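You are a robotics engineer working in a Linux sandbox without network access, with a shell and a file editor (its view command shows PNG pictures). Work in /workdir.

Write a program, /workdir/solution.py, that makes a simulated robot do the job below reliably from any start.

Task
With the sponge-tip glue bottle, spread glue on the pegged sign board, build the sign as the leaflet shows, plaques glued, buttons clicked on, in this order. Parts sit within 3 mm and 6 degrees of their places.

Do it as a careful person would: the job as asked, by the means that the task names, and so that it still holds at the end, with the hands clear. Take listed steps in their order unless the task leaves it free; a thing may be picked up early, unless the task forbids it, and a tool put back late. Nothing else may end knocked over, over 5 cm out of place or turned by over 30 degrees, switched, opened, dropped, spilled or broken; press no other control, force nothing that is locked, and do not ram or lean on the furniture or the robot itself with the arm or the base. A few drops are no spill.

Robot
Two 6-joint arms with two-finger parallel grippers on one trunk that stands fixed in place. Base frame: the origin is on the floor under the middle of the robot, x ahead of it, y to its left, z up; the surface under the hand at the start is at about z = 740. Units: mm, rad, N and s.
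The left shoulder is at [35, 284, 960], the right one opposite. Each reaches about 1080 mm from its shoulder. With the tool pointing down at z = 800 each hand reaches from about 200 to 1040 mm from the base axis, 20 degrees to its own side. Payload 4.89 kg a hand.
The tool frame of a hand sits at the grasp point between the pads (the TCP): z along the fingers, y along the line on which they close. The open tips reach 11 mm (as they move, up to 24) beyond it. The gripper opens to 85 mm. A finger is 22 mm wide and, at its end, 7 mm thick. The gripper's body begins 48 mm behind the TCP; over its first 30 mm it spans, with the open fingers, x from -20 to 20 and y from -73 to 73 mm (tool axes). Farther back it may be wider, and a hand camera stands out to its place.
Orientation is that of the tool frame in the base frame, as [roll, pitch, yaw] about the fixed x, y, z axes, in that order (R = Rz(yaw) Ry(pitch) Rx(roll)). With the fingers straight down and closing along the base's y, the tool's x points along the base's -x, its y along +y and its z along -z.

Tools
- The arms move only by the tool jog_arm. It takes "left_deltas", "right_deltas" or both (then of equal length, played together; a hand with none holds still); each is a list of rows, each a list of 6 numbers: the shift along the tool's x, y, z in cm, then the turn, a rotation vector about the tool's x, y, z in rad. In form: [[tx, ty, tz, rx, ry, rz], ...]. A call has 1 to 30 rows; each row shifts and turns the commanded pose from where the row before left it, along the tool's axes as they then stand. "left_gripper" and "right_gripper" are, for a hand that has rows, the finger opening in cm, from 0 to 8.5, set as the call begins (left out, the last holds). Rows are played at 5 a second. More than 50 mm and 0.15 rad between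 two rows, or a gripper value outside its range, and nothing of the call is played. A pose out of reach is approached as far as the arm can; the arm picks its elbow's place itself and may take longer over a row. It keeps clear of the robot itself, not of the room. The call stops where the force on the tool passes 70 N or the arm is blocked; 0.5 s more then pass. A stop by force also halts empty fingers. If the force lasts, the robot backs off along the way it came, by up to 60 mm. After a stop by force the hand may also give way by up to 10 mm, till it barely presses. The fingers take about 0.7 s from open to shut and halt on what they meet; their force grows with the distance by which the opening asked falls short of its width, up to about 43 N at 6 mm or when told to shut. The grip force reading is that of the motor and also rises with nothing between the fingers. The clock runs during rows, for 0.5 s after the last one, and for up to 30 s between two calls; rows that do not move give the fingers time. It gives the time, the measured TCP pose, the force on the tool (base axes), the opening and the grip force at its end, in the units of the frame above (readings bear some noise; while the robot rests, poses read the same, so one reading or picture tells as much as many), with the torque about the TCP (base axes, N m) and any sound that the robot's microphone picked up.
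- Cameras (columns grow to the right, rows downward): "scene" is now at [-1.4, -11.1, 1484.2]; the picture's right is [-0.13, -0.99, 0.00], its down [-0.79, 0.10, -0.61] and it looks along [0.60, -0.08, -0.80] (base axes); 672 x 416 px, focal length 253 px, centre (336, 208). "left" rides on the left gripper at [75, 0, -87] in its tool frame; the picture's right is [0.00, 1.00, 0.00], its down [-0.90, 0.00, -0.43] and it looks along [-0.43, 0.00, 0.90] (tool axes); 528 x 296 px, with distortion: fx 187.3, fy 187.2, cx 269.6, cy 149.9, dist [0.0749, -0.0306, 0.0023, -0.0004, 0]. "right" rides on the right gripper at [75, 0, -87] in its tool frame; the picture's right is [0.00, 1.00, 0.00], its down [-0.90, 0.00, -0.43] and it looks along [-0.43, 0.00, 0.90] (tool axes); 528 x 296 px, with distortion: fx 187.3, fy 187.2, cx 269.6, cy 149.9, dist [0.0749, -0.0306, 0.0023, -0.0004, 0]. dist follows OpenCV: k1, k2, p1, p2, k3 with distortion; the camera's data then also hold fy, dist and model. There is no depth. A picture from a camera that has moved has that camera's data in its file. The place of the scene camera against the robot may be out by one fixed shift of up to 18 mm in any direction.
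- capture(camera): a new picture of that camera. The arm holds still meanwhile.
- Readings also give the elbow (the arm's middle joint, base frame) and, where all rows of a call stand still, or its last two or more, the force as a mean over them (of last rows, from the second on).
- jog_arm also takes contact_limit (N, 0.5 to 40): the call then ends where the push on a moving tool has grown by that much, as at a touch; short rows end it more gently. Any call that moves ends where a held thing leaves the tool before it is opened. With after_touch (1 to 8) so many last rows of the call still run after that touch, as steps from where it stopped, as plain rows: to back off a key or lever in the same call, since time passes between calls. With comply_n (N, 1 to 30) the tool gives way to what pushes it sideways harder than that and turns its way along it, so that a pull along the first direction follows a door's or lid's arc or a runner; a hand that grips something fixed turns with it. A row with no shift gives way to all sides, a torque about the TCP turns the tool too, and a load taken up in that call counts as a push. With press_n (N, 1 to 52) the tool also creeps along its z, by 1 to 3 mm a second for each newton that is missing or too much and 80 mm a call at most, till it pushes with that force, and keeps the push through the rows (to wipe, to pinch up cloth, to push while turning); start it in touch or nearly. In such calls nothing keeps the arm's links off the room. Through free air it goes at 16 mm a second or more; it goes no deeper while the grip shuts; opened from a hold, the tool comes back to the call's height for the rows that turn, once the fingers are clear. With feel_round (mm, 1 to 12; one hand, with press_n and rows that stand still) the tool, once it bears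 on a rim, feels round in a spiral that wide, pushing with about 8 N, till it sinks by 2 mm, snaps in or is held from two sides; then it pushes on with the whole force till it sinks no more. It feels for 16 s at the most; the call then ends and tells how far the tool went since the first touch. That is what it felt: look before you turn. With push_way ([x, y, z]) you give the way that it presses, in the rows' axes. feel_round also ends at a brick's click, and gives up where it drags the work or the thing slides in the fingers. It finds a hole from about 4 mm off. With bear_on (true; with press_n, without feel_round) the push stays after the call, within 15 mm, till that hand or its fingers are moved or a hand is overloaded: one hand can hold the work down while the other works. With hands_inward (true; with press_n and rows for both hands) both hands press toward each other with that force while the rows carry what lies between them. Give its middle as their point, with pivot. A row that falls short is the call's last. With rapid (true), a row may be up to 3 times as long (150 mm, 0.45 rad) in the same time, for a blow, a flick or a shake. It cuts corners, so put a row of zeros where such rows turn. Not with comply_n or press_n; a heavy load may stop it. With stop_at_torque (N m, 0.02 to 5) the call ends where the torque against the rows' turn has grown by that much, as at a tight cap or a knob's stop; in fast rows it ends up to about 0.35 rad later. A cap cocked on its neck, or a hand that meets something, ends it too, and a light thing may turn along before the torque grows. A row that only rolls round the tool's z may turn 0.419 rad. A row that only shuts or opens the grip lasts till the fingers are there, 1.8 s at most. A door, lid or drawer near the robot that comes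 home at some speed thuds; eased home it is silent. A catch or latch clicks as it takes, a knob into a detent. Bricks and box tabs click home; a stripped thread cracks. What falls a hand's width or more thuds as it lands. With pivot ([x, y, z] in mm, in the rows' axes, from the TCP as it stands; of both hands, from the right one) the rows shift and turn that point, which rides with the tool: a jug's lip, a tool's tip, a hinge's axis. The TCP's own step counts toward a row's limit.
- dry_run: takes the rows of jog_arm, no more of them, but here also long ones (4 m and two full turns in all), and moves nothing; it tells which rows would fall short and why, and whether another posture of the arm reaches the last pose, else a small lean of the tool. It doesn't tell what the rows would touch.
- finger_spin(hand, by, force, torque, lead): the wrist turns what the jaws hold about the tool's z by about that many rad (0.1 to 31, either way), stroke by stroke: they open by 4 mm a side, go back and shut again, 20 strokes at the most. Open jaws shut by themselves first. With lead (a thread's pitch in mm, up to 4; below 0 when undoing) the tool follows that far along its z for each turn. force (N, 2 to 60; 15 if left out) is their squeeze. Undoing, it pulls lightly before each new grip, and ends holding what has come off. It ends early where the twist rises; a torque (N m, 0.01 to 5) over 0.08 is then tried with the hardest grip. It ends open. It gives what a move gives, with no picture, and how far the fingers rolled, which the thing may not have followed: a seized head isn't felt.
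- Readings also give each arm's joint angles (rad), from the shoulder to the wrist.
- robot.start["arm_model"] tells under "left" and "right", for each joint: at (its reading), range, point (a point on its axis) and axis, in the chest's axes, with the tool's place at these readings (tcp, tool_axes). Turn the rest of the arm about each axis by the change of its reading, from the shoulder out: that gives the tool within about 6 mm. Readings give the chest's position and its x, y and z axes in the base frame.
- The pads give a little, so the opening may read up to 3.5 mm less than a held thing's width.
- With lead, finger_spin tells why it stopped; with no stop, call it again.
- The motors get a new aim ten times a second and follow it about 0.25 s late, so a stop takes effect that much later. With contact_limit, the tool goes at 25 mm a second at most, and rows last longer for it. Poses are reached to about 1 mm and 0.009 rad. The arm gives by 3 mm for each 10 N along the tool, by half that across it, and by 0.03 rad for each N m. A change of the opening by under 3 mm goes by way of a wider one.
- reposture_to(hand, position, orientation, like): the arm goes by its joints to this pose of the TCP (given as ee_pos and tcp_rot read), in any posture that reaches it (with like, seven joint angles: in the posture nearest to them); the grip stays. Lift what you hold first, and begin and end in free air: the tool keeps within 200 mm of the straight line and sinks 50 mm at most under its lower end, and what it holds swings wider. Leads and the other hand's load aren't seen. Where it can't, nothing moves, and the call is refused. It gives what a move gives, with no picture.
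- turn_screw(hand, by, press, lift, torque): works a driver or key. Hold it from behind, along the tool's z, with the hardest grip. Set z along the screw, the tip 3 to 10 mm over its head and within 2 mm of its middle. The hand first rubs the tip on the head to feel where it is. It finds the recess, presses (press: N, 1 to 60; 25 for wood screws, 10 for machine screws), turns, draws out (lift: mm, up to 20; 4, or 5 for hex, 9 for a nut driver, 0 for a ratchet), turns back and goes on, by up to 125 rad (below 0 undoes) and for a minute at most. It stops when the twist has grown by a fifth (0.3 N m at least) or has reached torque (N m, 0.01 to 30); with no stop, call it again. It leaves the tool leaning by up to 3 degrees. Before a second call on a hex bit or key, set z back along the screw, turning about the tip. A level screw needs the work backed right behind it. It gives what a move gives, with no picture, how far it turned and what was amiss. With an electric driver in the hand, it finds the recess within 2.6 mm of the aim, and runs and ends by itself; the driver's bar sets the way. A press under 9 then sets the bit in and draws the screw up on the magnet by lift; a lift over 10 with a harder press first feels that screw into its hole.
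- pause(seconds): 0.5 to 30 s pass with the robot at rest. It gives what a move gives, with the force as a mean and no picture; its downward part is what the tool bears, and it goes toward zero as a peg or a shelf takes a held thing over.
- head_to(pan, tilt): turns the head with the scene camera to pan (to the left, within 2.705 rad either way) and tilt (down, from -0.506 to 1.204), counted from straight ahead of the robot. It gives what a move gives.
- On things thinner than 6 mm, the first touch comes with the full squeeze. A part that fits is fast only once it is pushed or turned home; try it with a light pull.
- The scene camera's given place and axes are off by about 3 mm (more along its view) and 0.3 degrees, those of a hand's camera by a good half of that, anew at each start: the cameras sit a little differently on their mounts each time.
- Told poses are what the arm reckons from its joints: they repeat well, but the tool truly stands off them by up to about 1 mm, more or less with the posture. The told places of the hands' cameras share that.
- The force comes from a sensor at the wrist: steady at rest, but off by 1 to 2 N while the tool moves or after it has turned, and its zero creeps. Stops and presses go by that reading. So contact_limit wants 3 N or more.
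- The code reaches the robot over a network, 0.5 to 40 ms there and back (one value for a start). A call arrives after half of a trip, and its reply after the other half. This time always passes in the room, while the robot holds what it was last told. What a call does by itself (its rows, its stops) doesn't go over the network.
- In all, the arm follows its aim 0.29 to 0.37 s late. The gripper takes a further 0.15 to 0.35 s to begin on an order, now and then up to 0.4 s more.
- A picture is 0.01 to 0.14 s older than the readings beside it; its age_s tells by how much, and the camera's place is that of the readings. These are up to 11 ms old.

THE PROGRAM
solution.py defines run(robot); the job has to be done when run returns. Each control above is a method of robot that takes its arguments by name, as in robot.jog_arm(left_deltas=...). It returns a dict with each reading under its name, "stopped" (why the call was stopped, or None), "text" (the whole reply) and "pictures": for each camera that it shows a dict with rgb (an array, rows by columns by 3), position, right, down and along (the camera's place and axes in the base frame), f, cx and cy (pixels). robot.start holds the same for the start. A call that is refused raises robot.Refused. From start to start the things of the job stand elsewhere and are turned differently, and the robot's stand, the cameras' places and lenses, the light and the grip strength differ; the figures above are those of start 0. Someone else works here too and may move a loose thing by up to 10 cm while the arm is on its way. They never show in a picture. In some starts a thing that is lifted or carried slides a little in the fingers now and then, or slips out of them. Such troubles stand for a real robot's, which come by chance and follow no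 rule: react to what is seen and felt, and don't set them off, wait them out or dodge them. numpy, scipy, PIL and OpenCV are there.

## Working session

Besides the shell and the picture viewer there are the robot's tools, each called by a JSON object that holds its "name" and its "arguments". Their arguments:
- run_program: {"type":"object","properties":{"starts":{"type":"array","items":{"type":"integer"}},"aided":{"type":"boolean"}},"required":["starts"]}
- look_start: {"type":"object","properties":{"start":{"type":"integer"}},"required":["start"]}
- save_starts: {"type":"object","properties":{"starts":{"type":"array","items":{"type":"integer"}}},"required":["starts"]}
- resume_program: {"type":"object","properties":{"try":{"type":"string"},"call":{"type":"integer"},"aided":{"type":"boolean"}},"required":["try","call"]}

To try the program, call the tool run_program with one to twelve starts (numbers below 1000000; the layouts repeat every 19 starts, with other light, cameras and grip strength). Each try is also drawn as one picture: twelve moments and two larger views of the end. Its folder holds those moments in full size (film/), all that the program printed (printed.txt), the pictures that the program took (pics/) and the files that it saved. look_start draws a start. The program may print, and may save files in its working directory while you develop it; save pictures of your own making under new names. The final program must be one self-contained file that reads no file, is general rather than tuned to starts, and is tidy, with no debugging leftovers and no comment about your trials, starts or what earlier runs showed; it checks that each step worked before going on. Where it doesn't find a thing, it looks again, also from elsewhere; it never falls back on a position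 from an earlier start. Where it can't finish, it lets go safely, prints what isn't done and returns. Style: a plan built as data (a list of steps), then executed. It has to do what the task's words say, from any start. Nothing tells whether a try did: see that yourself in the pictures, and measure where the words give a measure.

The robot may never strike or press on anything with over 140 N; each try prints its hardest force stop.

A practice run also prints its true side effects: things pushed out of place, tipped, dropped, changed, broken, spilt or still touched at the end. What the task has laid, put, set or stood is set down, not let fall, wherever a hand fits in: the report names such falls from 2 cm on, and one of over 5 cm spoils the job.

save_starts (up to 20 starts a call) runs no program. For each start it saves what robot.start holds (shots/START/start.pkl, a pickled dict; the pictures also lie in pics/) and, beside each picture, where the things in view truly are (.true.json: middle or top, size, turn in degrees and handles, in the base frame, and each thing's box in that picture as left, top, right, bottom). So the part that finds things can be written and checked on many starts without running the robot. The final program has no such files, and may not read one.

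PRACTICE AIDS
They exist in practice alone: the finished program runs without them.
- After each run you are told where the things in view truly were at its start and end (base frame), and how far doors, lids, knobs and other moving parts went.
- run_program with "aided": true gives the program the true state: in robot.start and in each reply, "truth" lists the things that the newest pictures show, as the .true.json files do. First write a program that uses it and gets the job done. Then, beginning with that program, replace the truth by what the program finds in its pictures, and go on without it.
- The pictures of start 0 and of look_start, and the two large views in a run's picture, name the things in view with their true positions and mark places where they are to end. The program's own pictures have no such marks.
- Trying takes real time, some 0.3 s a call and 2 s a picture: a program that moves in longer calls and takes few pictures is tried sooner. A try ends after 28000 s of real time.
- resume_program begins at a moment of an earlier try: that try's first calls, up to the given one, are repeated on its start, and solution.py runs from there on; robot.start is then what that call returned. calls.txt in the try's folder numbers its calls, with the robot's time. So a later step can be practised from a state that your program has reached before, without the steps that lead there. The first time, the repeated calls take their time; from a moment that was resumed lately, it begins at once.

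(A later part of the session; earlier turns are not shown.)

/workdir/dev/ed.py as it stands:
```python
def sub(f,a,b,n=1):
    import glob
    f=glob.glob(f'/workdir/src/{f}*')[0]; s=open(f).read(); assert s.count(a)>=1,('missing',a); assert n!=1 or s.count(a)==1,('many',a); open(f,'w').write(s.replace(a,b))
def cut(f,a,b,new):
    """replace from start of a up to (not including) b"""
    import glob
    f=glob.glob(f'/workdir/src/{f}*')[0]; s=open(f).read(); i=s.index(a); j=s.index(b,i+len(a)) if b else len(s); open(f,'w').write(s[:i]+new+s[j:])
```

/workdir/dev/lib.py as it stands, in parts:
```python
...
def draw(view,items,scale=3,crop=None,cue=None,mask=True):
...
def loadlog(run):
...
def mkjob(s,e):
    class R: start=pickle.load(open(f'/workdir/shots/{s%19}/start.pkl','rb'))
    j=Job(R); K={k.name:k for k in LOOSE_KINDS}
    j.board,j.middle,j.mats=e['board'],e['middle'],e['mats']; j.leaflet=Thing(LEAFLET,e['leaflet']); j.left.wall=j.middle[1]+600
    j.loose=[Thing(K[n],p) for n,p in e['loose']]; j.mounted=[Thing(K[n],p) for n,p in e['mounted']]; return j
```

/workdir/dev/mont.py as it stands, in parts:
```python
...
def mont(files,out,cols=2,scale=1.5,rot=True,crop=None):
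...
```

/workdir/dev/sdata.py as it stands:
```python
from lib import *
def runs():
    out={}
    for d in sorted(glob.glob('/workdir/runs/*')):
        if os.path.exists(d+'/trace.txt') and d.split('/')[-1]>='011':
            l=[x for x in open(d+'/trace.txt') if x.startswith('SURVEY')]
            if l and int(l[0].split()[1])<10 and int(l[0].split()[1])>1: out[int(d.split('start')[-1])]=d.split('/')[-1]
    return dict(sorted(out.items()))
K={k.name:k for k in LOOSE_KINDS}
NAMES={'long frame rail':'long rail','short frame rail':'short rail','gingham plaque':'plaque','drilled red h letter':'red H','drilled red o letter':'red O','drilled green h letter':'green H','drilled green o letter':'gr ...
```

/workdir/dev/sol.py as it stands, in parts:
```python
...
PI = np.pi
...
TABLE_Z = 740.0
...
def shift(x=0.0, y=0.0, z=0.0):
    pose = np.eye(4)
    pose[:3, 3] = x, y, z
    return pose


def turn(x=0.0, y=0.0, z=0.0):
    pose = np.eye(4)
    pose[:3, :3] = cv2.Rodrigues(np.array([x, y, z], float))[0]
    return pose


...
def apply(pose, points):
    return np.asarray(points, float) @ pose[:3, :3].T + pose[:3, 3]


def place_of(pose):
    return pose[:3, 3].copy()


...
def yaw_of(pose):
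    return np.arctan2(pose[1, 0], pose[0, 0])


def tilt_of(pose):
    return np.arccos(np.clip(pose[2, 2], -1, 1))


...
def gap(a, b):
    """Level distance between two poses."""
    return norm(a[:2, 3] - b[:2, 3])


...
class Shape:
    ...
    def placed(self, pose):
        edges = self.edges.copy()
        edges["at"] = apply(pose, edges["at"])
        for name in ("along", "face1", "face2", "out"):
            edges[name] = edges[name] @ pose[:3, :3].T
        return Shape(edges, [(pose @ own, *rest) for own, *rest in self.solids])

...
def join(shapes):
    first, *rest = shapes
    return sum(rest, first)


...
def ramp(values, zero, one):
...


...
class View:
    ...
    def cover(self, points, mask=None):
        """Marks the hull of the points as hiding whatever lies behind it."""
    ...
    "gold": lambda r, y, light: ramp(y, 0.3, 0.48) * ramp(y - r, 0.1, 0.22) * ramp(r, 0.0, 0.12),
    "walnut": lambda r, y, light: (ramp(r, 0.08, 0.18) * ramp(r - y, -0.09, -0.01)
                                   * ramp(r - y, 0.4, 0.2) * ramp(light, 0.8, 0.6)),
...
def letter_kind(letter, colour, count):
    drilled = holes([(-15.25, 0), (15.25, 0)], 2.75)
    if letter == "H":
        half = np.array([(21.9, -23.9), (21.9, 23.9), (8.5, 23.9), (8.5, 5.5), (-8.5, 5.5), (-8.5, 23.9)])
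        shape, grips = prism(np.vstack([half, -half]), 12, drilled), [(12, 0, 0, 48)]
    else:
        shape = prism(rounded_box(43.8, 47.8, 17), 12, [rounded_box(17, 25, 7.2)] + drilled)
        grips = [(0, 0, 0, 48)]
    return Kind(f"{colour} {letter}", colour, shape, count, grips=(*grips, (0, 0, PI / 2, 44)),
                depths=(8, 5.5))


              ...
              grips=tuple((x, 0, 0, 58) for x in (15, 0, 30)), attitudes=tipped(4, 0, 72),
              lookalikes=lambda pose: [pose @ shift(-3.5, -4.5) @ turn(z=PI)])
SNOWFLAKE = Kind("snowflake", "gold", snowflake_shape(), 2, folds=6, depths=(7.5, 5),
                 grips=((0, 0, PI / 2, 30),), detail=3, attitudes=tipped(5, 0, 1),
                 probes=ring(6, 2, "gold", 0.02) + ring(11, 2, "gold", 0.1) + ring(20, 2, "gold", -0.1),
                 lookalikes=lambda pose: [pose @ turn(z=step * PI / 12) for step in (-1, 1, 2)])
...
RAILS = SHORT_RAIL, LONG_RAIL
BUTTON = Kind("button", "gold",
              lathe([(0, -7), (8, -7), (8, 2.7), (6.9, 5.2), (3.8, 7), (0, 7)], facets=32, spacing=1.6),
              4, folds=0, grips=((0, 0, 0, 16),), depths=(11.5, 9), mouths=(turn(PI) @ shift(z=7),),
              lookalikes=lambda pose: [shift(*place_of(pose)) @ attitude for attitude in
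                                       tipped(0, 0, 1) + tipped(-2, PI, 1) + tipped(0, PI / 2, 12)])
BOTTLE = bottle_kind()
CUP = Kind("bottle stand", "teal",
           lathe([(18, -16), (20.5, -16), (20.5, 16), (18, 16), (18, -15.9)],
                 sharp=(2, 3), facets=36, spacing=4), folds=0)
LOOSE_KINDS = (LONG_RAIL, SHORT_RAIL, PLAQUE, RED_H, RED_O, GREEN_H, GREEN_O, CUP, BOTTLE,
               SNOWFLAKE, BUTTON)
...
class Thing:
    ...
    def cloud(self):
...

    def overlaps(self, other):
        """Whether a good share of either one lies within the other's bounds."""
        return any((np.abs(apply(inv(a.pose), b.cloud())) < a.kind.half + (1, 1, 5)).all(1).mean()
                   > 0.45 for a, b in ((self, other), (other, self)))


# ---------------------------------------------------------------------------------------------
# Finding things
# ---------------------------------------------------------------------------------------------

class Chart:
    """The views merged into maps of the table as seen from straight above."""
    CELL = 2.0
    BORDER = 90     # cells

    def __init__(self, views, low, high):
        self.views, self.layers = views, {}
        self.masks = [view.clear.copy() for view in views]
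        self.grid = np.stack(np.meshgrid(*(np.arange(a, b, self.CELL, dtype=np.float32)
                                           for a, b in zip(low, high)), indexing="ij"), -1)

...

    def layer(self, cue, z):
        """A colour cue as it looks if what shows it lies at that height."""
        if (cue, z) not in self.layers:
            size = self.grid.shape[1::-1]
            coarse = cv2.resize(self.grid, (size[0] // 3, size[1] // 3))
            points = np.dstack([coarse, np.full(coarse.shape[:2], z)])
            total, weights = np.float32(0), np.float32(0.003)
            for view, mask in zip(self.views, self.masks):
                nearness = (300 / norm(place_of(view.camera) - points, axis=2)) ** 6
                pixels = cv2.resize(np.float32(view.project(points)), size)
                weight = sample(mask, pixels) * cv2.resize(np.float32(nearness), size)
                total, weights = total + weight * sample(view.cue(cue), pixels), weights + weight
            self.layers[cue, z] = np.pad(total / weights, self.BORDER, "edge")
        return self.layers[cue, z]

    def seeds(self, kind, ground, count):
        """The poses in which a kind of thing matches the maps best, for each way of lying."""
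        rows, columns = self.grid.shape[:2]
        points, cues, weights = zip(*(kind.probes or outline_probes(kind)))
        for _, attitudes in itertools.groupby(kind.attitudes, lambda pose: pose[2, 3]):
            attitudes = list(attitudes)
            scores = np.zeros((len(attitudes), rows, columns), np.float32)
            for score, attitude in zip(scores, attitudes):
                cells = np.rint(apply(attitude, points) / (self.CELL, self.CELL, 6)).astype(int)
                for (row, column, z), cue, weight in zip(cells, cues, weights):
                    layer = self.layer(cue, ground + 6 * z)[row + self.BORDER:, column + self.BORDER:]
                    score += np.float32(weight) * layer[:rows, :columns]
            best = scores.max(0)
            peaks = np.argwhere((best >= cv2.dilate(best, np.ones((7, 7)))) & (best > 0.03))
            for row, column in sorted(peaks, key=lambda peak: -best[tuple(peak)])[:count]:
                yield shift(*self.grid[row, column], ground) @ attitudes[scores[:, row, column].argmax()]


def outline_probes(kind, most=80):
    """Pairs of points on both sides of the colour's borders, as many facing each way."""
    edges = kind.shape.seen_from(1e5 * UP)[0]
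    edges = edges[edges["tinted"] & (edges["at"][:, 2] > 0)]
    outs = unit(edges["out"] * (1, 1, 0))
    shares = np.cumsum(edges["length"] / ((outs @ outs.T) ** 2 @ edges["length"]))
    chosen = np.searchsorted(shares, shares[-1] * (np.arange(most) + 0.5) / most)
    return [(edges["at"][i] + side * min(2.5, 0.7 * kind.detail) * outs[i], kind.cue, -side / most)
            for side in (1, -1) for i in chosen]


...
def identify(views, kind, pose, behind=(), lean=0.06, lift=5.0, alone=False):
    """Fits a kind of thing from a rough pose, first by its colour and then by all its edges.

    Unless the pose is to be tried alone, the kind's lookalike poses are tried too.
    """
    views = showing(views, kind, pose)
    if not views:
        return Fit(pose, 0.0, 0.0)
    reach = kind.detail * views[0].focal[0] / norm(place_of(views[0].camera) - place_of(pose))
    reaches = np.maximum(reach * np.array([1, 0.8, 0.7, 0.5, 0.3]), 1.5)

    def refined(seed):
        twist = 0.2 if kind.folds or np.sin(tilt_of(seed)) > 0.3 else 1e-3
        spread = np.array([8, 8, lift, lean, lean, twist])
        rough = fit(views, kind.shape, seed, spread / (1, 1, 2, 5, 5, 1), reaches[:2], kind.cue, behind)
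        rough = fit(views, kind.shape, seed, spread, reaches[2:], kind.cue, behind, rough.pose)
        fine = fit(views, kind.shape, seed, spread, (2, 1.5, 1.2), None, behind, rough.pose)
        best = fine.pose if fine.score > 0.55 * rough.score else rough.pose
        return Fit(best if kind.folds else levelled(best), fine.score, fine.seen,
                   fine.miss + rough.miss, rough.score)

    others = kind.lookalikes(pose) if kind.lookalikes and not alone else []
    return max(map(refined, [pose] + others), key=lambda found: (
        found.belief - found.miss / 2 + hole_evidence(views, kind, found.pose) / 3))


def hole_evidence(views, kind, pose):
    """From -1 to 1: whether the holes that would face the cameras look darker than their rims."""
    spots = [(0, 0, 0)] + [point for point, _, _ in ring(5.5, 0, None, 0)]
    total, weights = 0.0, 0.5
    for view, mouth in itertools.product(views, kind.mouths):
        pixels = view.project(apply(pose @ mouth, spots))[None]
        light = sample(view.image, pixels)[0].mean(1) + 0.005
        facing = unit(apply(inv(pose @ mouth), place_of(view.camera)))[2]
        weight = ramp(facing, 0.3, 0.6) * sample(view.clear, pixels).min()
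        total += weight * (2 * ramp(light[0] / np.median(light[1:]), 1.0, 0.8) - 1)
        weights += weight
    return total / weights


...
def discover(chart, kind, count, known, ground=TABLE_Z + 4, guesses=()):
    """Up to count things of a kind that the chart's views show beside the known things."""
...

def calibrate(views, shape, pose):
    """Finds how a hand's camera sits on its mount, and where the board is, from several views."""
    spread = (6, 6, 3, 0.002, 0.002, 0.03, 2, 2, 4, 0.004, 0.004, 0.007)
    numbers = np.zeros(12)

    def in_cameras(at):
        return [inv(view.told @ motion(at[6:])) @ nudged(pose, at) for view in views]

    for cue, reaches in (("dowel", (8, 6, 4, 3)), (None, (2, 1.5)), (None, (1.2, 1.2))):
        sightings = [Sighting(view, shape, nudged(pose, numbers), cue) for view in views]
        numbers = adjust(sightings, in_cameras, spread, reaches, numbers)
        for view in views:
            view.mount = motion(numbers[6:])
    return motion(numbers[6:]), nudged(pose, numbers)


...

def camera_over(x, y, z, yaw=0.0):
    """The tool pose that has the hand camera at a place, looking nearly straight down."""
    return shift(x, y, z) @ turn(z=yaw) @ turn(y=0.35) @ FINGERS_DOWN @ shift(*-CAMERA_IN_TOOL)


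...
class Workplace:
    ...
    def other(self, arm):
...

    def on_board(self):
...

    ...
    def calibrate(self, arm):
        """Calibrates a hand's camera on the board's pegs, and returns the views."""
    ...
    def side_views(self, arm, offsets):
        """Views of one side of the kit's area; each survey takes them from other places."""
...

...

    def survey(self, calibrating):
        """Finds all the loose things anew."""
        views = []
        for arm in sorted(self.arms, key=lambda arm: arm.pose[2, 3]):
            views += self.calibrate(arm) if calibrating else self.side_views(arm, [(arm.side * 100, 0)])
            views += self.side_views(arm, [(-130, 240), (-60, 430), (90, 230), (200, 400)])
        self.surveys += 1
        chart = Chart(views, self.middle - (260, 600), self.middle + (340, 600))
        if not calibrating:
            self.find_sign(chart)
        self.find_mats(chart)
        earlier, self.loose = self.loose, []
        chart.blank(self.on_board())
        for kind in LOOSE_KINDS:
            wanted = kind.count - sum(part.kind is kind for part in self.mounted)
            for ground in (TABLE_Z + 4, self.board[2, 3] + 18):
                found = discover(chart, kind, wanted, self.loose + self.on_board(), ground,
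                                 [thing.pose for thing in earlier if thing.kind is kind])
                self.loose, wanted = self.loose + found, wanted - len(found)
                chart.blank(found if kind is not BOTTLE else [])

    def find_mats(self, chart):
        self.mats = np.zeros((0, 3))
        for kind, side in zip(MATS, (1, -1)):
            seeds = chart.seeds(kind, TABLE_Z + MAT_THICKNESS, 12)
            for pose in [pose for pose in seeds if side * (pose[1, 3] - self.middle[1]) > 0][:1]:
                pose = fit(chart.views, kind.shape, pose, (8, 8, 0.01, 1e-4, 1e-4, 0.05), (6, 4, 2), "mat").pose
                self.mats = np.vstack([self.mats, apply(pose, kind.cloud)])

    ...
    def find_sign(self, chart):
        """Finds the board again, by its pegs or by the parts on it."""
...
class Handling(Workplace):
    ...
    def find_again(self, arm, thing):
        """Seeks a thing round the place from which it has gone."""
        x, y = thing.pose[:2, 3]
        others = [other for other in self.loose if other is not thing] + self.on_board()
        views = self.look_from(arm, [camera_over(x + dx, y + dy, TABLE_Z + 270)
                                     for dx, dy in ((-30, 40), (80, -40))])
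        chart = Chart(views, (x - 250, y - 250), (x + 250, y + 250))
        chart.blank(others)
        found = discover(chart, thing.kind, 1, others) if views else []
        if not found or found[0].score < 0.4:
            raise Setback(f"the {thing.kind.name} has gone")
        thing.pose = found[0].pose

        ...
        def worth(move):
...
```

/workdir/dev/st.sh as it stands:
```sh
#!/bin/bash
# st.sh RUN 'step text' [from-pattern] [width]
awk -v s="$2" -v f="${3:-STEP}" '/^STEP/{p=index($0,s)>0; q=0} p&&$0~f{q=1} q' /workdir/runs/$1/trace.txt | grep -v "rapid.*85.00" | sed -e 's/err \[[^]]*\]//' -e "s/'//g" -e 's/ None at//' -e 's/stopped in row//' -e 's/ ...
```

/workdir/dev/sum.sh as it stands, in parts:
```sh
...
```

```bash
cd /workdir && cat > /tmp/a.py <<'EOF'
from sdata import *
V,L=loadlog('020_start32'); ims=[]
for k,e in L:
    if k=='refit' and 178<e['views'][0]<205 and len(e['views'])==3:
        print(e['views'],e['after'][:3,2],place_of(e['after']))
        for i in [e['views'][0]-2,e['views'][0]-1]+e['views']: ims.append(draw(V[i],[(BUTTON.shape,e['after'])],6,(240,220),mask=False))
mont(ims,'v/a.png',5,1)
EOF
./py /tmp/a.py; dev/st.sh 020_start32 'button 3' 'refit button .184, 185, 186' 130 | head -14; ls runs/020_start32 runs/020_start32/film
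```

```text
[179, 180, 181] [-0.02 -0.03 -1.  ] [ 329.41 -404.43  746.92]
[184, 185, 186] [-0.99  0.02  0.11] [380.61 319.92 755.34]
[189, 190, 191] [-0.86  0.49  0.09] [428.37 283.29 755.8 ]
[194, 195, 196] [-0.95 -0.3   0.14] [390.19 227.24 754.87]
[199, 200, 201] [-0.97  0.18  0.13] [517.5  309.46 754.78]
[204, 205, 206] [0. 0. 1.] [413.65 335.63 753.97]
 refit button [184, 185, 186] True [0.32 0.27 0.23 0.78] col 1.00 moved [ 0.08 -0.03 0.33 -0.56 -27.66 5.03] z 755.34 tilt 83.79 8
 . 1115.20 l 6 {} [375.5 319.6 795.1] F [-1.2, 0.8, 0.7] w 29.30 settle x1
 . 1117.10 l 6 {contact_limit: 6} [375.5 319.7 774.3] F [0.2, -0.4, 0.3] w 29.30 
 . 1118.50 l 1 {} 0 at [375.5 319.7 774.3] F [0.2, -0.7, 0.7] w 16.00 
 . 1119.60 l 2 {} [375.3 319.5 784.2] F [0.1, -0.2, 0.3] w 16.00 
 DO tip_over
 . 1124.70 l 13 {rapid: True} [425.3 246.8 778.3] F [1.0, -2.2, 0.0] w 16.00 
 . 1126.70 l 11 {contact_limit: 3.5} [425.5 246.6 769.9] F [-0.1, 0.2, 1.2] w 16.00 7 : TOUCH 
 . 1128.50 l 1 {} 21.00 at [425.5 246.6 769.9] F [0.1, 0.2, -0.1] w 20.90 
 . 1129.80 l 3 {} [425.4 246.8 804.8] F [0.0, -0.1, -0.6] w 20.90 
 DO find_again
 choose left [428.72 283.29 755.22] merit 2.13 hold [-18.69 -0. 5.12] w 15.69 tilt 0.00 room 60.00
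 refit button [189, 190] True [0.34 0.26 0.13 0.98] col 1.00 moved [ -0.4 0.01 0.68 53.6 104.83 -46.59] z 755.90 tilt 82.89 82.89
 choose left [428.32 283.29 755.9 ] merit 2.24 hold [-17.3 -0. 7.2] w 15.69 tilt 0.00 room 60.00
runs/020_start32:
calls.txt
film
film.png
log.pkl
pics
printed.txt
solution.py
trace.txt

runs/020_start32/film:
00_0s.png
01_36s.png
02_120s.png
03_171s.png
04_257s.png
05_415s.png
06_577s.png
07_923s.png
08_1080s.png
09_1260s.png
10_1569s.png
11_1760s.png
```

View /workdir/v/a.png

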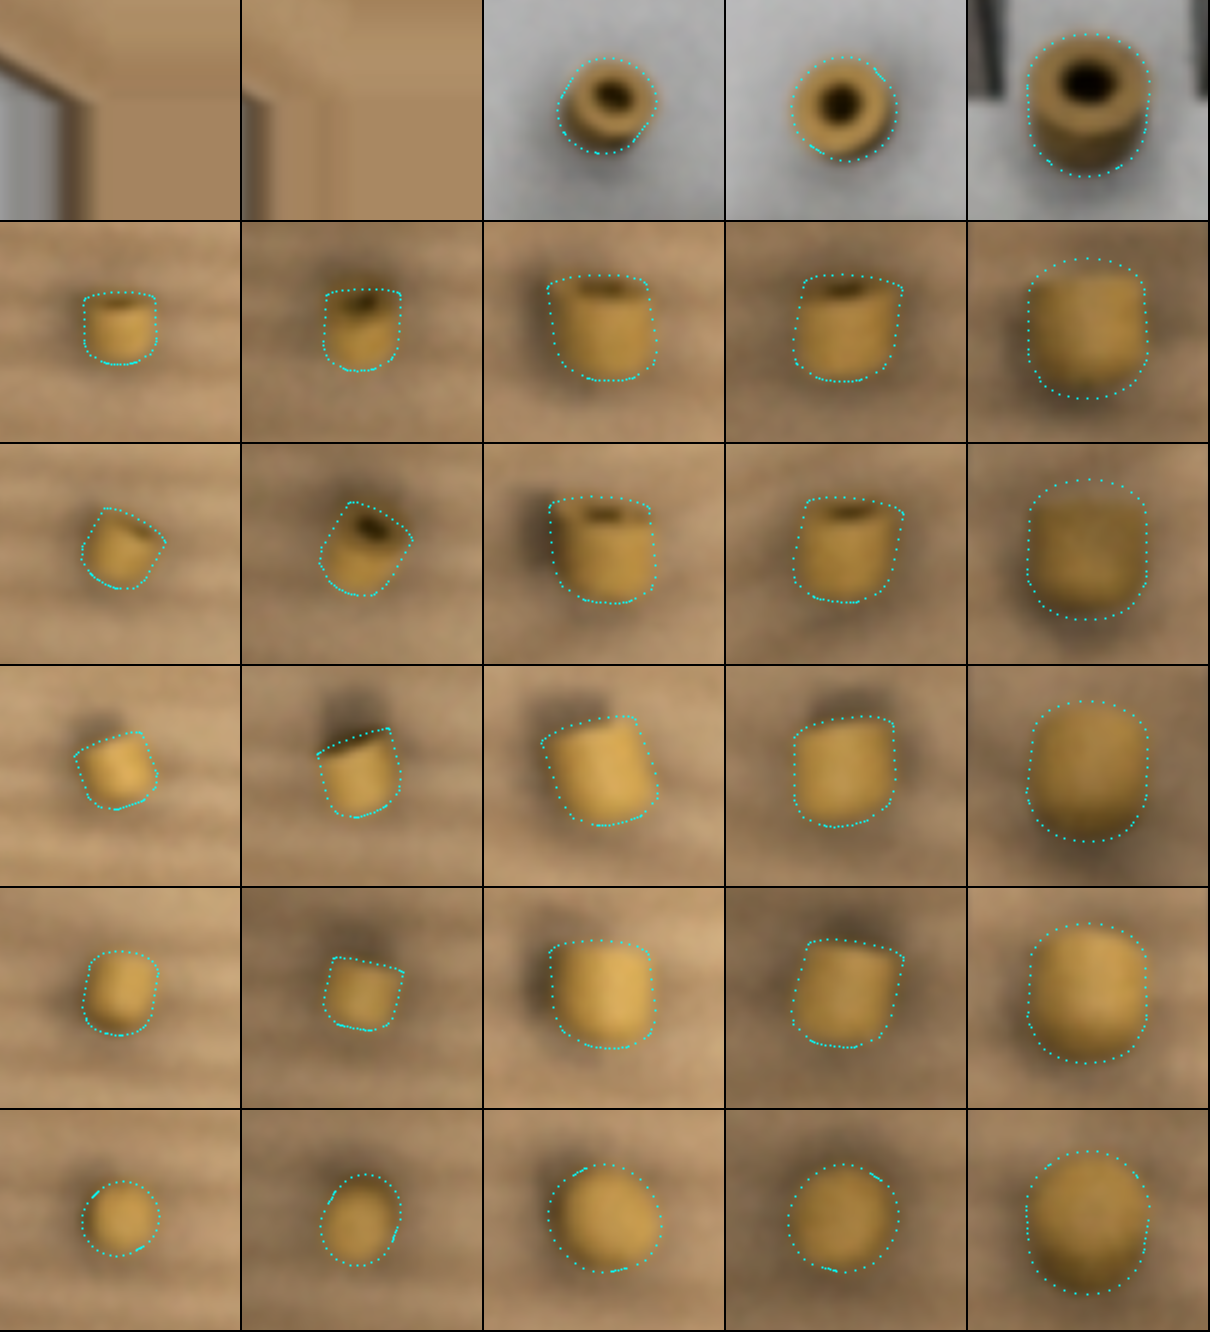

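```bash
cd /workdir && dev/sum.sh 019 110 6 | grep -v '^$'; dev/sum.sh 017_start17 110 6; dev/st.sh 020_start19 'spread' STEP 150 | head -20; grep -n "STEP\|SETBACK" runs/020_start19/trace.txt | cut -c1-170
```

```text
== start11
== start13
tamp [long rail 2] SETBACK the long rail doesnt go home view 117 [0.76 0.66 0.66] [mount, tamp]
tamp SETBACK the long rail doesnt go home view 127 [0.86 0.88 0.95] [mount, tamp]
tamp SETBACK the long rail doesnt go home view 137 [0.65 0.76 0.61] [mount, tamp]
find_again TRUTH 154 long rail [429. -64. 764.] 94.00 0
 TRUTH 155 long rail [415. -65. 802.] -86.00 4
tamp tamp 
== start16
== start17
drag_out find_again drag_out find_again [plaque 3] TRUTH 54 red h [327. 373. 751.] -175.00 12
tamp tamp [long rail 2] SETBACK the long rail doesnt go home view 122 [0.78 0.51 0.51] [mount, tamp]
tamp [button 4] SETBACK the fingers met something beside the button view 151 [1. 1. 0.22] [mount, fetch, take,
 SETBACK the fingers met something beside the button view 164 [0.99 0.98 0.28] [mount, fetch, take, pick_up, c
 SETBACK the fingers met something beside the button view 177 [1. 0.99 0.2 ] [mount, fetch, take, pick_up, clo
drag_out find_again drag_out find_again SETBACK a pose is out of reach view 195 [0.67 0.65 0.44] [pick_up, tra
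== start18
[green O 2] TRUTH 89 green o [439. 147. 752.] -118.00 0
find_again tamp tamp [long rail 1] SETBACK the long rail doesnt go home view 117 [0.75 0.64 0.64] [mount, tamp
tamp SETBACK the long rail doesnt go home view 127 [0.41 0.3 0.47] [mount, tamp]
tamp SETBACK the long rail doesnt go home view 147 [0.39 0.6 0.46] [mount, tamp]
tamp SETBACK the long rail doesnt go home view 157 [0.45 0.42 0.75] [mount, tamp]
tamp SETBACK the long rail doesnt go home view 177 [0.83 0.5 0.47] [mount, tamp]
== start4
tamp [green O 2] TRUTH 91 board [418. 18. 761.] -93.00 0
[short rail 2] SETBACK stopped in row 10 (right hand): the held thing left the tool view 104 [0.9 0.91 0.89] [
 TRUTH 105 short rail [ 545. -125. 754.] -161.00 90
 SETBACK the fingers missed the short rail view 117 [0.37 0.28 0.5 ] [mount, fetch, take, pick_up, close_on]
 SETBACK the fingers missed the short rail view 130 [0.43 0.38 0.49] [mount, fetch, take, pick_up, close_on]
 SETBACK the fingers missed the short rail view 143 [0.45 0.39 0.34] [mount, fetch, take, pick_up, close_on]
== start5
tamp [button 3] SETBACK the fingers missed the button view 128 [0.9 0.9 0.42] [mount, fetch, take, pick_up, cl
drag_out find_again [button 4] TRUTH 145 bottle [ 464. -233. 795.] 119.00 0
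drag_out find_again drag_out find_again SETBACK the button cant be picked up view 158 [0.79 0.63 0.78] [mount,
tip_over find_again tip_over find_again 
== start8
tamp [button 4] SETBACK stopped in row 3 (right hand): the force on the tool passed its limit at 70 N (the rea
 SETBACK the fingers met something beside the button view 153 [0.87 0.86 0.82] [mount, fetch, take, pick_up, c
 SETBACK the fingers met something beside the button view 169 [0.89 0.9 0.63] [mount, fetch, take, pick_up, cl
 SETBACK the fingers met something beside the button view 182 [0.84 0.83 0.68] [mount, fetch, take, pick_up, c
 SETBACK the fingers met something beside the button view 195 [0.88 0.88 0.52] [mount, fetch, take, pick_up, c
== start17
[plaque 3] TRUTH 54 green h [317. 108. 752.] 118.00 0

1:STEP find the board and the parts
28:STEP put on plaque 1 of 3
46:    JOB = job; note('STEP', step.text); LOG.append(('step', dict(state(job), text=step.text, glued_at=dict(job.glued_at), bottle_home=job.bottle_home, mats=job.mats, m
```

```bash
cd /workdir && cat > /tmp/a.py <<'EOF'
from sdata import *
ims=[]
for run,I in (('020_start32',range(207,217)),('020_start24',range(202,212))):
    V,L=loadlog(run)
    for i in I: ims.append(draw(V[i],[],1,mask=False))
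mont(ims,'v/a.png',4,.95)
EOF
./py /tmp/a.py
```

```text
(no output)
```

View /workdir/v/a.png

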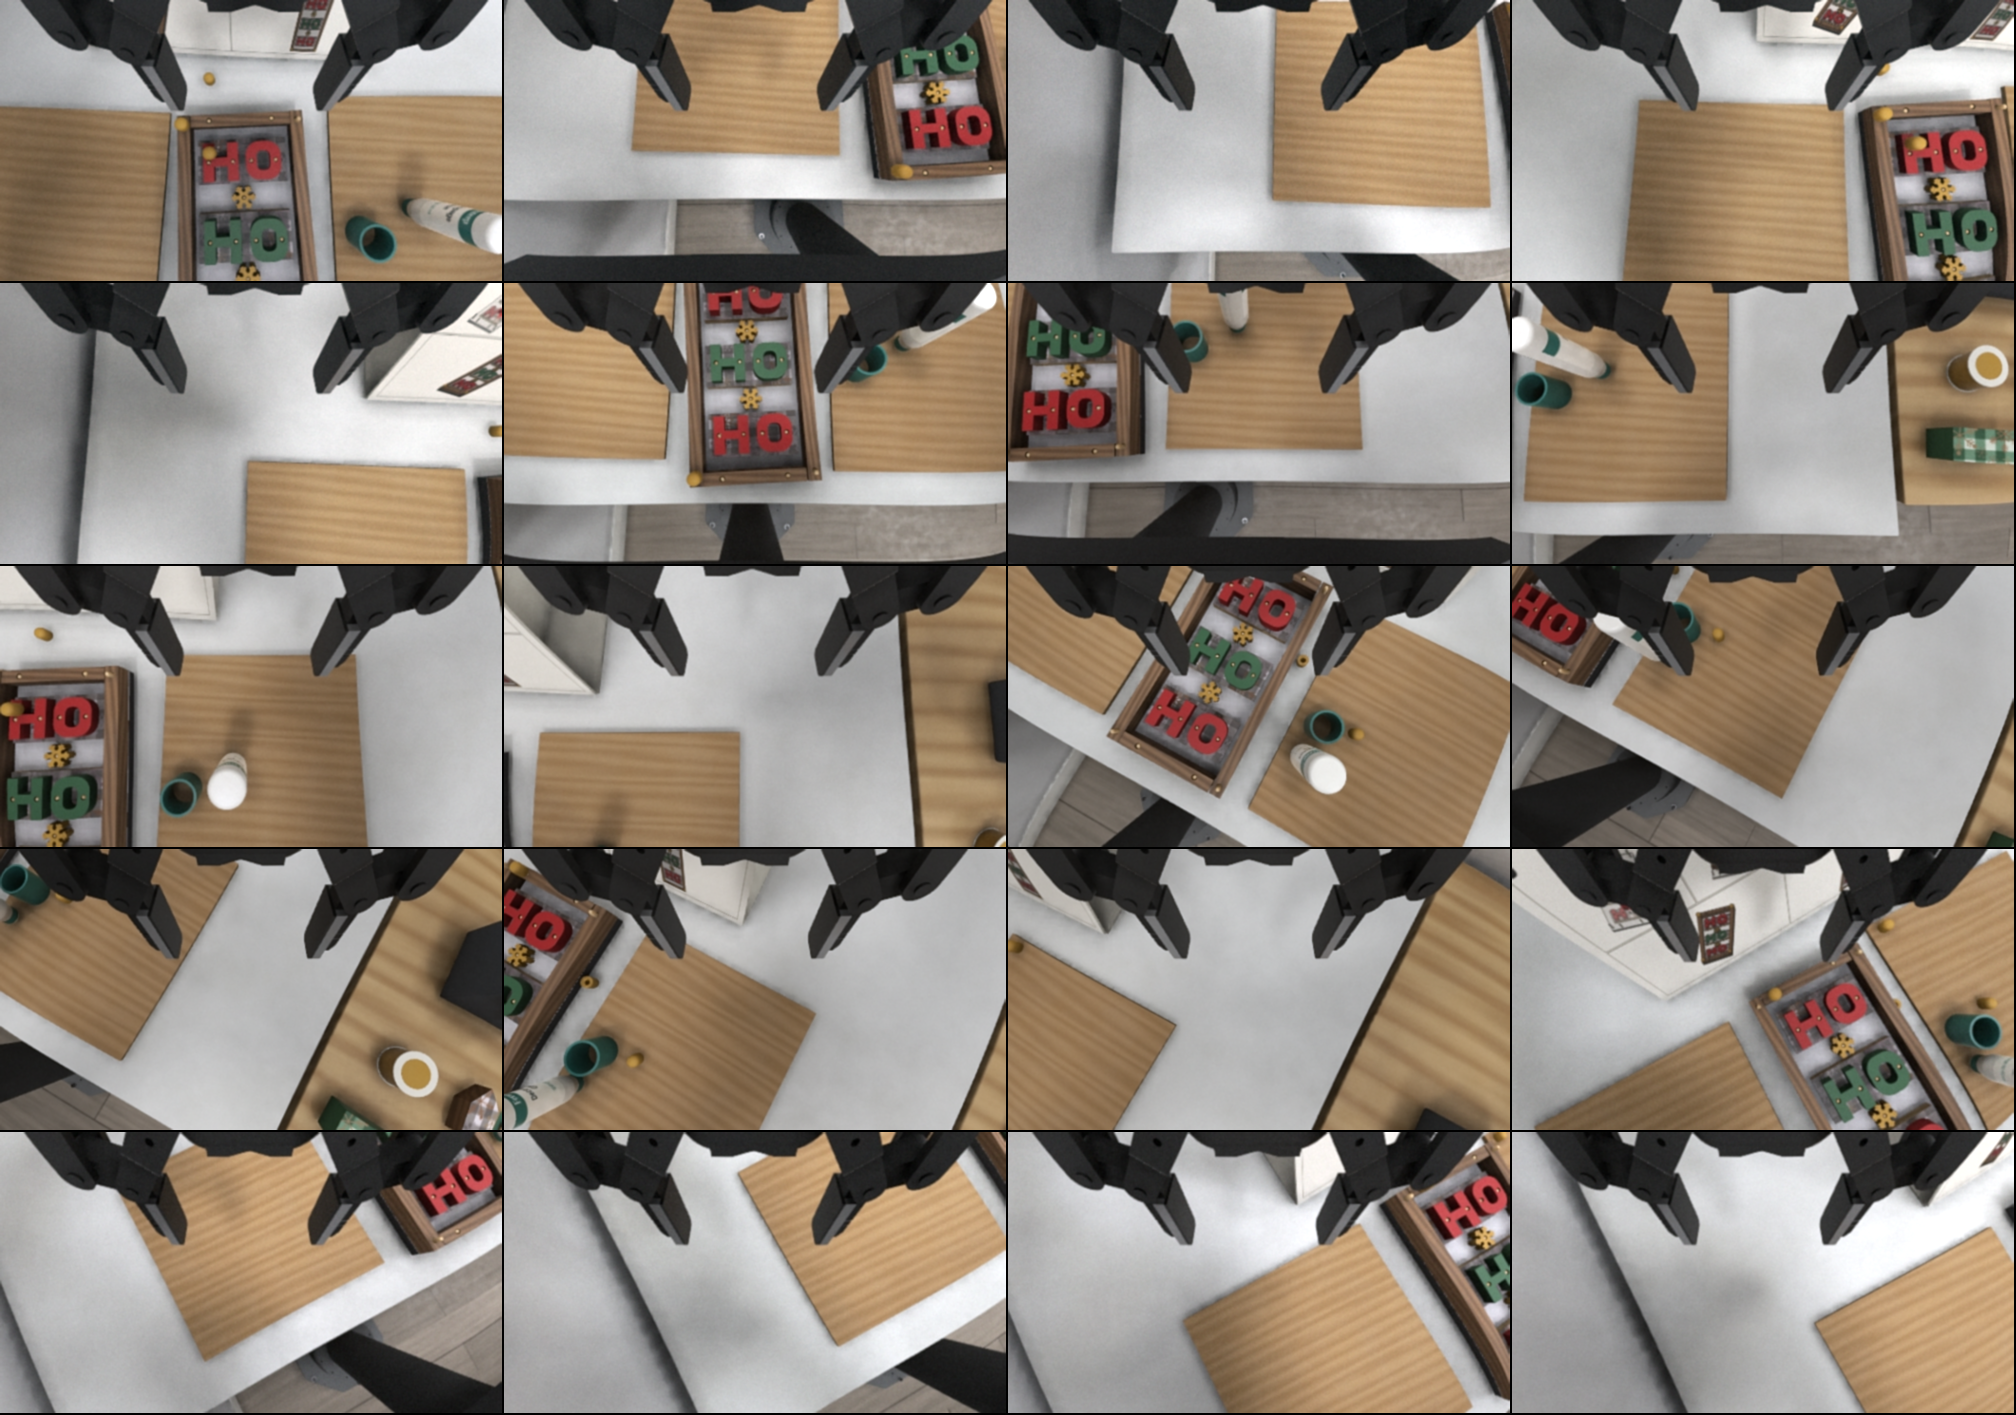

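```bash
cd /workdir && cp -r src dev/src_v3 && cat dev/ed.py && cat src/00_head.py src/20_gripper.py && grep -n "discover(\|\.blank(\|Chart(" src/*.py
```

```text
def sub(f,a,b,n=1):
    import glob
    f=glob.glob(f'/workdir/src/{f}*')[0]; s=open(f).read(); assert s.count(a)>=1,('missing',a); assert n!=1 or s.count(a)==1,('many',a); open(f,'w').write(s.replace(a,b))
def cut(f,a,b,new):
    """replace from start of a up to (not including) b"""
    import glob
    f=glob.glob(f'/workdir/src/{f}*')[0]; s=open(f).read(); i=s.index(a); j=s.index(b,i+len(a)) if b else len(s); open(f,'w').write(s[:i]+new+s[j:])
"""Glues and builds the HO HO HO sign.

Every thing is found by fitting its known shape to the pictures of the hand cameras. The job is a
list of steps (make_plan) that Job executes one by one, checking each by sight and touch.
Lengths are in mm, angles in rad; a pose is a 4 x 4 matrix.
"""
import itertools
from dataclasses import dataclass, replace

import cv2
import numpy as np
from numpy.linalg import inv, norm
from scipy.spatial import cKDTree
from scipy.spatial.transform import Rotation

PI = np.pi
UP = np.array([0.0, 0.0, 1.0])
TABLE_Z = 740.0
MAT_THICKNESS = 6.0
HALF_TABLE = 600.0      # from the board to the table's ends


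# ---------------------------------------------------------------------------------------------
# Poses
# ---------------------------------------------------------------------------------------------

def shift(x=0.0, y=0.0, z=0.0):
    pose = np.eye(4)
    pose[:3, 3] = x, y, z
    return pose


def turn(x=0.0, y=0.0, z=0.0):
    pose = np.eye(4)
    pose[:3, :3] = cv2.Rodrigues(np.array([x, y, z], float))[0]
    return pose


def motion(six):
    """The pose for a shift and a rotation vector."""
    return shift(*six[:3]) @ turn(*six[3:6])


def rotvec(pose):
    return Rotation.from_matrix(pose[:3, :3]).as_rotvec()


def apply(pose, points):
    return np.asarray(points, float) @ pose[:3, :3].T + pose[:3, 3]


def place_of(pose):
    return pose[:3, 3].copy()


def moved_to(pose, place):
    return shift(*(np.asarray(place) - pose[:3, 3])) @ pose


def at_height(pose, z):
    return shift(z=z - pose[2, 3]) @ pose


def nudged(pose, six):
    """The pose shifted along, and turned on the spot about, the outer frame's axes."""
    return moved_to(turn(*six[3:6]) @ pose, pose[:3, 3] + six[:3])


def offset(start, end):
    """The nudge that leads from one pose to another."""
    return np.r_[end[:3, 3] - start[:3, 3], rotvec(end @ inv(start))]


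def yaw_of(pose):
    return np.arctan2(pose[1, 0], pose[0, 0])


def tilt_of(pose):
    return np.arccos(np.clip(pose[2, 2], -1, 1))


def is_upright(pose):
    return tilt_of(pose) < 0.45


def levelled(pose):
    """A round thing's pose, spun so that its y axis is level if it has tipped over."""
    if np.sin(tilt_of(pose)) < 0.3:
        return pose
    return shift(*place_of(pose)) @ turn(z=np.arctan2(pose[1, 2], pose[0, 2])) @ turn(y=tilt_of(pose))


def gap(a, b):
    """Level distance between two poses."""
    return norm(a[:2, 3] - b[:2, 3])


def unit(vectors):
    vectors = np.asarray(vectors, float)
    return vectors / (norm(vectors, axis=-1, keepdims=True) + 1e-9)


def wrap(angle, period=2 * PI):
    return (angle + period / 2) % period - period / 2


# ---------------------------------------------------------------------------------------------
# The gripper's shape, in the tool frame
# ---------------------------------------------------------------------------------------------

WIDE_OPEN = 85.0
FINGERS_DOWN = turn(y=PI)
CAMERA_IN_TOOL = np.array([75.0, 0.0, -87.0])
CORNERS = np.array(list(itertools.product((-1, 1), repeat=3)))


def tip_reach(opening):
    """How far the fingertips stand beyond the TCP; they swing on links 57.5 mm long."""
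    return np.sqrt(57.5 ** 2 - (opening / 2 - 5.7) ** 2) - 33.2


def gripper_boxes(opening):
    """Pose and half sizes of boxes round the gripper: the pads first, wrist and camera last."""
    y, tip = opening / 2, tip_reach(opening)
    bars = [((y + 3.75, tip - 38), (y + 3.75, tip), 11, 3.75),
            ((y + 10.5, tip - 38), (y + 10.5, tip - 6.5), 9, 3.75),
            ((y + 7.5, tip - 52), (y + 7.5, tip - 38), 14, 7),
            ((y + 7.5, tip - 43), (y + 33, tip - 55), 14, 6),
            ((13, -77), (y + 6, tip - 46), 19.5, 7),
            ((y / 5 + 55, -88), (y + 28, tip - 48), 14, 7.5)]
    boxes = []
    for start, end, half_width, half_thickness in bars:
        middle, (dy, dz) = np.add(start, end) / 2, np.subtract(end, start)
        for side in (1, -1):
            boxes.append((shift(0, side * middle[0], middle[1]) @ turn(-np.arctan2(side * dy, dz)),
                          (half_width, half_thickness, np.hypot(dy, dz) / 2)))
    return boxes + [(shift(z=-70), (20, 20, 22)), (shift(z=-90), (30, 40, 20)),
                    (shift(-5, 0, -140), (50, 45, 60)), (shift(68, 0, -103), (28, 26, 22))]


def clearance(tool, opening, points):
    """The least distance between the gripper and any of the points that its tips go past."""
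    local = apply(inv(tool), points)
    local = local[(norm(local - (0, 0, -70), axis=1) < 170) & (local[:, 2] < tip_reach(opening) + 0.3)]
    least = 60.0
    for pose, half in gripper_boxes(opening) if len(local) else ():
        beyond = np.abs((local - pose[:3, 3]) @ pose[:3, :3]) - half
        least = min(least, (norm(np.maximum(beyond, 0), axis=1) + np.minimum(beyond.max(1), 0)).min())
    return least


def gripper_cloud(opening):
    return np.vstack([apply(pose, list(itertools.product(
        *(np.linspace(-size, size, int(size / 8) + 2) for size in half))))
        for pose, half in gripper_boxes(opening)])


src/50_search.py:121:def discover(chart, kind, count, known, ground=TABLE_Z + 4, guesses=()):
src/70_table.py:137:            found = discover(Chart(views, low, high), kind, 1, [], TABLE_Z) if len(views) > 1 else []
src/70_table.py:187:        chart = Chart(views, self.middle - (260, 600), self.middle + (340, 600))
src/70_table.py:192:        chart.blank(self.on_board())
src/70_table.py:196:                found = discover(chart, kind, wanted, self.loose + self.on_board(), ground,
src/70_table.py:199:                chart.blank(found if kind is not BOTTLE else [])
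src/80_hands.py:94:        chart = Chart(views, (x - 250, y - 250), (x + 250, y + 250))
src/80_hands.py:95:        chart.blank(others)
src/80_hands.py:96:        found = discover(chart, thing.kind, 1, others) if views else []
```

```bash
cd /workdir && cat > /tmp/e.py <<'EOF'
from ed import *
sub('30','ramp(r - y, -0.09, -0.01)','ramp(r - y, -0.07, -0.01)')
sub('40','''              lookalikes=lambda pose: [pose @ shift(-3.5, -4.5) @ turn(z=PI)])''','''              lookalikes=lambda pose: [pose @ shift(-3.5, -4.5) @ turn(z=PI)] + [
                  pose @ shift(x, y) for x, y in ((25, 0), (-25, 0), (0, 25), (0, -25))])''')
sub('40','''                depths=(8, 5.5))''','''                depths=(8, 5.5), lookalikes=lambda pose: [pose @ shift(x) for x in (30.5, -30.5)])''')
cut('40','    def overlaps(self, other):',None,'''    def overlaps(self, other):
        """Whether a good share of either one lies within the other's bounds, not just on top of it."""
        if gap(self.pose, other.pose) > norm(self.kind.half) + norm(other.kind.half):
            return False
        limit = 0.12 if self.kind in RAILS and other.kind in RAILS else 0.45
        return any((np.abs(apply(inv(a.pose) @ b.pose, b.kind.cloud * (1, 1, 0.2)))
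                    < a.kind.half + (1, 1, 2.5)).all(1).mean() > limit
                   for a, b in ((self, other), (other, self)))


''')
sub('40','b.kind.cloud * (1, 1, 0.2)','b.kind.cloud * (0.8, 0.8, 0.2)')
sub('40','a.kind.half + (1, 1, 2.5)','a.kind.half + (0.5, 0.5, 2.5)')
cut('50','        self.views, self.layers = views, {}','    def layer(','''        self.views = views
        self.grid = np.stack(np.meshgrid(*(np.arange(a, b, self.CELL, dtype=np.float32)
                                           for a, b in zip(low, high)), indexing="ij"), -1)
        self.blank([])

    def blank(self, things):
        """Leaves these things, and no others, out of the maps."""
        self.masks, self.layers = [view.clear.copy() for view in self.views], {}
        for thing, (view, mask) in itertools.product(things, zip(self.views, self.masks)):
            view.cover(thing.cloud(), mask)

''')
cut('50','    def seeds(self','def outline_probes','''    def seeds(self, kind, ground, count, taken=()):
        """The poses in which a kind of thing matches the maps best, for each way of lying.

        Poses that overlap one of the taken things, as that list then stands, don't count.
        """
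        rows, columns = self.grid.shape[:2]
        points, cues, weights = zip(*(kind.probes or outline_probes(kind)))
        for _, attitudes in itertools.groupby(kind.attitudes, lambda pose: pose[2, 3]):
            attitudes = list(attitudes)
            scores = np.zeros((len(attitudes), rows, columns), np.float32)
            for score, attitude in zip(scores, attitudes):
                cells = np.rint(apply(attitude, points) / (self.CELL, self.CELL, 6)).astype(int)
                for (row, column, z), cue, weight in zip(cells, cues, weights):
                    layer = self.layer(cue, ground + 6 * z)[row + self.BORDER:, column + self.BORDER:]
                    score += np.float32(weight) * layer[:rows, :columns]
            best = scores.max(0)
            peaks = np.argwhere((best >= cv2.dilate(best, np.ones((7, 7)))) & (best > 0.03))
            poses = (shift(*self.grid[row, column], ground) @ attitudes[scores[:, row, column].argmax()]
                     for row, column in sorted(peaks, key=lambda peak: -best[tuple(peak)]))
            yield from itertools.islice(
                (pose for pose in poses if not any(map(Thing(kind, pose).overlaps, taken))), count)


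''')
cut('50','    others = kind.lookalikes(pose) if','def hole_evidence','''    def worth(found):
        return found.belief - found.miss / 2 + hole_evidence(views, kind, found.pose) / 3

    best = refined(pose)
    for _ in range(3 if kind.lookalikes and not alone and best.score > 0.1 else 0):
        last, best = best, max([best, *map(refined, kind.lookalikes(pose))], key=worth)
        if gap(best.pose, last.pose) < 4:
            break
        pose = best.pose
    return best


''')
cut('50','def discover(','def calibrate(','''def discover(chart, kind, count, known, grounds, guesses=()):
    """Up to count things of a kind that the chart's views show beside the known things.

    It tries one height of the ground after the other, and at last things that lie aslant.
    """
    tall = [(thing.kind.shape, thing.pose) for thing in known if thing.kind in (BOTTLE, CUP)]
    others = [thing for thing in known if {kind, thing.kind} != {BOTTLE, CUP}]
    alike = ("teal", "green") if kind is BOTTLE else (kind.cue,)
    chart.blank([thing for thing in known if thing.kind.cue in alike])
    taken, tried = list(others), []

    def best_apart():
        kept = []
        for thing in sorted(tried, key=lambda thing: -thing.score):
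            if len(kept) < count and not any(map(thing.overlaps, others + kept)):
                kept.append(thing)
        return kept

    def try_out(seeds, lean, doubt=0.0):
        for seed in seeds:
            found = identify(chart.views, kind, seed, tall, lean)
            tried.append(Thing(kind, found.pose, found.belief - doubt))
            taken.extend(tried[-1:] if found.belief > SURE else [])

    try_out(guesses, 0.06)
    for level, ground in enumerate(grounds):
        if not level or sum(thing.score > SURE for thing in best_apart()) < count:
            try_out(chart.seeds(kind, ground, 6 + 3 * count, taken),
                    0.15 if level or kind is SNOWFLAKE else 0.06, 0.03 * bool(level))
    for thing in best_apart() if kind.grips and kind.folds else ():
        if thing.score < SURE:
            level = turn(z=yaw_of(thing.pose))
            try_out([shift(*place_of(thing.pose)) @ turn(tilt * np.cos(way), tilt * np.sin(way)) @ level
                     for tilt in (0.45, 1.4) for way in np.arange(7) * 2 * PI / 7], 0.25, 0.08)
    return [thing for thing in best_apart() if thing.score > 0.3]


''')
sub('50','class Chart:','SURE = 0.55     # the belief in a fit from which no better one is sought\n\n\nclass Chart:')
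sub('70','kind, 1, [], TABLE_Z) if','kind, 1, [], [TABLE_Z]) if')
cut('70','    def survey(self','    def find_mats','''    def survey(self, calibrating):
        views = []
        for arm in sorted(self.arms, key=lambda arm: arm.pose[2, 3]):
            views += self.calibrate(arm) if calibrating else self.side_views(arm, OVER_BOARD[arm.side])
            views += self.side_views(arm, BESIDE_BOARD)
        self.surveys += 1
        self.take_stock(Chart(views, self.middle - (260, 600), self.middle + (340, 600)), calibrating)

    def take_stock(self, chart, board_known):
        """Finds all the things anew."""
        if not board_known:
            self.find_sign(chart)
        self.find_mats(chart)
        earlier, self.loose = self.loose, []
        for kind in LOOSE_KINDS:
            wanted = kind.count - sum(part.kind is kind for part in self.mounted)
            guesses = [thing.pose for thing in earlier if thing.kind is kind]
            if wanted:
                self.loose += discover(chart, kind, wanted, self.loose + self.on_board(), GROUNDS, guesses)

''')
sub('70','def camera_over(','''GROUNDS = TABLE_Z + 4, TABLE_Z + 20, TABLE_Z + 34      # table or mat, board, top of the sign
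# Where the cameras go for a survey, from the board's middle and toward the arm's own side.
OVER_BOARD = {1: [(130, 0), (-20, 40)], -1: [(50, 40), (-110, 0)]}
BESIDE_BOARD = [(-120, 180), (-120, 320), (-40, 320), (40, 430), (70, 280), (150, 260), (200, 350)]


def camera_over(''')
cut('80','        chart.blank(others)','        if not found or','''        found = discover(chart, thing.kind, 1, others, GROUNDS) if views else []
''')
EOF
./py /tmp/e.py
cat > dev/seval.py <<'EOF'
from sdata import *
from multiprocessing import Pool
def one(a):
    run,n=a; s=int(run.split('start')[1]); V,L=loadlog(run); S=[e for k,e in L if k=='survey']; e=dict(S[n]); e.setdefault('mats',np.zeros((0,3)))
    j=mkjob(s,e); old=j.loose; j.loose=[]
    for p in j.mounted: j.sign+=p.kind.shape.placed(p.pose)
    vs=V[e['views'][0]:e['views'][1]]; t0=time.time()
    j.take_stock(Chart(vs,j.middle-(260,600),j.middle+(340,600)),True); dt=time.time()-t0
    T={(t['name'],*t['centre']):t for v in vs for t in v.c['truth'] or ()}.values(); out=[]
    al=j.loose+j.on_board()
    for t in T:
        if t['name'] not in NAMES: continue
        c=[x for x in al if x.kind.name==NAMES[t['name']]]; x=min(c,key=lambda x:norm(place_of(x.pose)-t['centre']),default=None)
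        d=norm(place_of(x.pose)-t['centre']) if x else 999; tl=np.degrees(tilt_of(x.pose)) if x else 0; f=lambda a:min(a,180-a)
        if d>4.5 or abs(f(tl)-f(t['tilt']))>12: out.append(f"{NAMES[t['name']]} d{d:.0f} t{t['tilt']}/{tl:.0f} s{x.score if x else 0:.2f}")
    b=' '.join(f"{x.score:.2f}t{np.degrees(tilt_of(x.pose)):.0f}"+('' if any(o.kind is x.kind and gap(o.pose,x.pose)<6 for o in old) else f'NEW{np.rint(place_of(x.pose))}') for x in j.loose if x.kind in (SNOWFLAKE,BUTTON) and (x.score<.5 or not any(o.kind is x.kind and gap(o.pose,x.pose)<6 for o in old)))
    return f"{run}#{n} {dt:.0f}s N{len(al)} {'; '.join(out)} | {b}"
if __name__=='__main__':
    if sys.argv[1]=='first': A=[(r,0) for r in runs().values()]
    else: A=[(x.split('#')[0],int(x.split('#')[1])) for x in sys.argv[1:]]
    with Pool(2) as p:
        for r in p.imap(one,A): print(r,flush=True)
EOF
OMP_NUM_THREADS=1 ./py dev/seval.py first
```

```text
015_start0#0 23s N21  | 0.49t1
018_start1#0 24s N21 long rail d13 t0/85 s0.58 | 0.49t20
018_start2#0 37s N21  | 
018_start3#0 18s N21 long rail d16 t0/0 s0.55 | 
019_start4#0 22s N21  | 
019_start5#0 23s N21  | 
017_start6#0 35s N21  | 0.47t91
011_start7#0 8s N21  | 
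019_start8#0 23s N21  | 
018_start9#0 25s N21  | 
019_start11#0 26s N21  | 
019_start13#0 21s N21  | 
017_start15#0 25s N21  | 
019_start16#0 30s N21  | 
019_start17#0 30s N21  | 0.43t20
019_start18#0 27s N21 snowflake d346 t18/42 s0.46 | 0.46t42NEW[ 637. -161.  766.]
020_start19#0 28s N21  | 
020_start20#0 26s N21  | 0.47t18
020_start23#0 21s N21  | 
020_start24#0 19s N21  | 
020_start25#0 33s N21  | 
020_start27#0 24s N21 long rail d5 t0/0 s0.60 | 
020_start29#0 25s N21  | 
020_start31#0 25s N21  | 
020_start32#0 22s N21  | 
020_start33#0 23s N21  | 
020_start36#0 28s N21  | 0.46t19 0.38t6
020_start37#0 33s N20 glue bottle d999 t0/0 s0.00 | 0.41t19 0.49t16NEW[ 428. -205.  775.]
```

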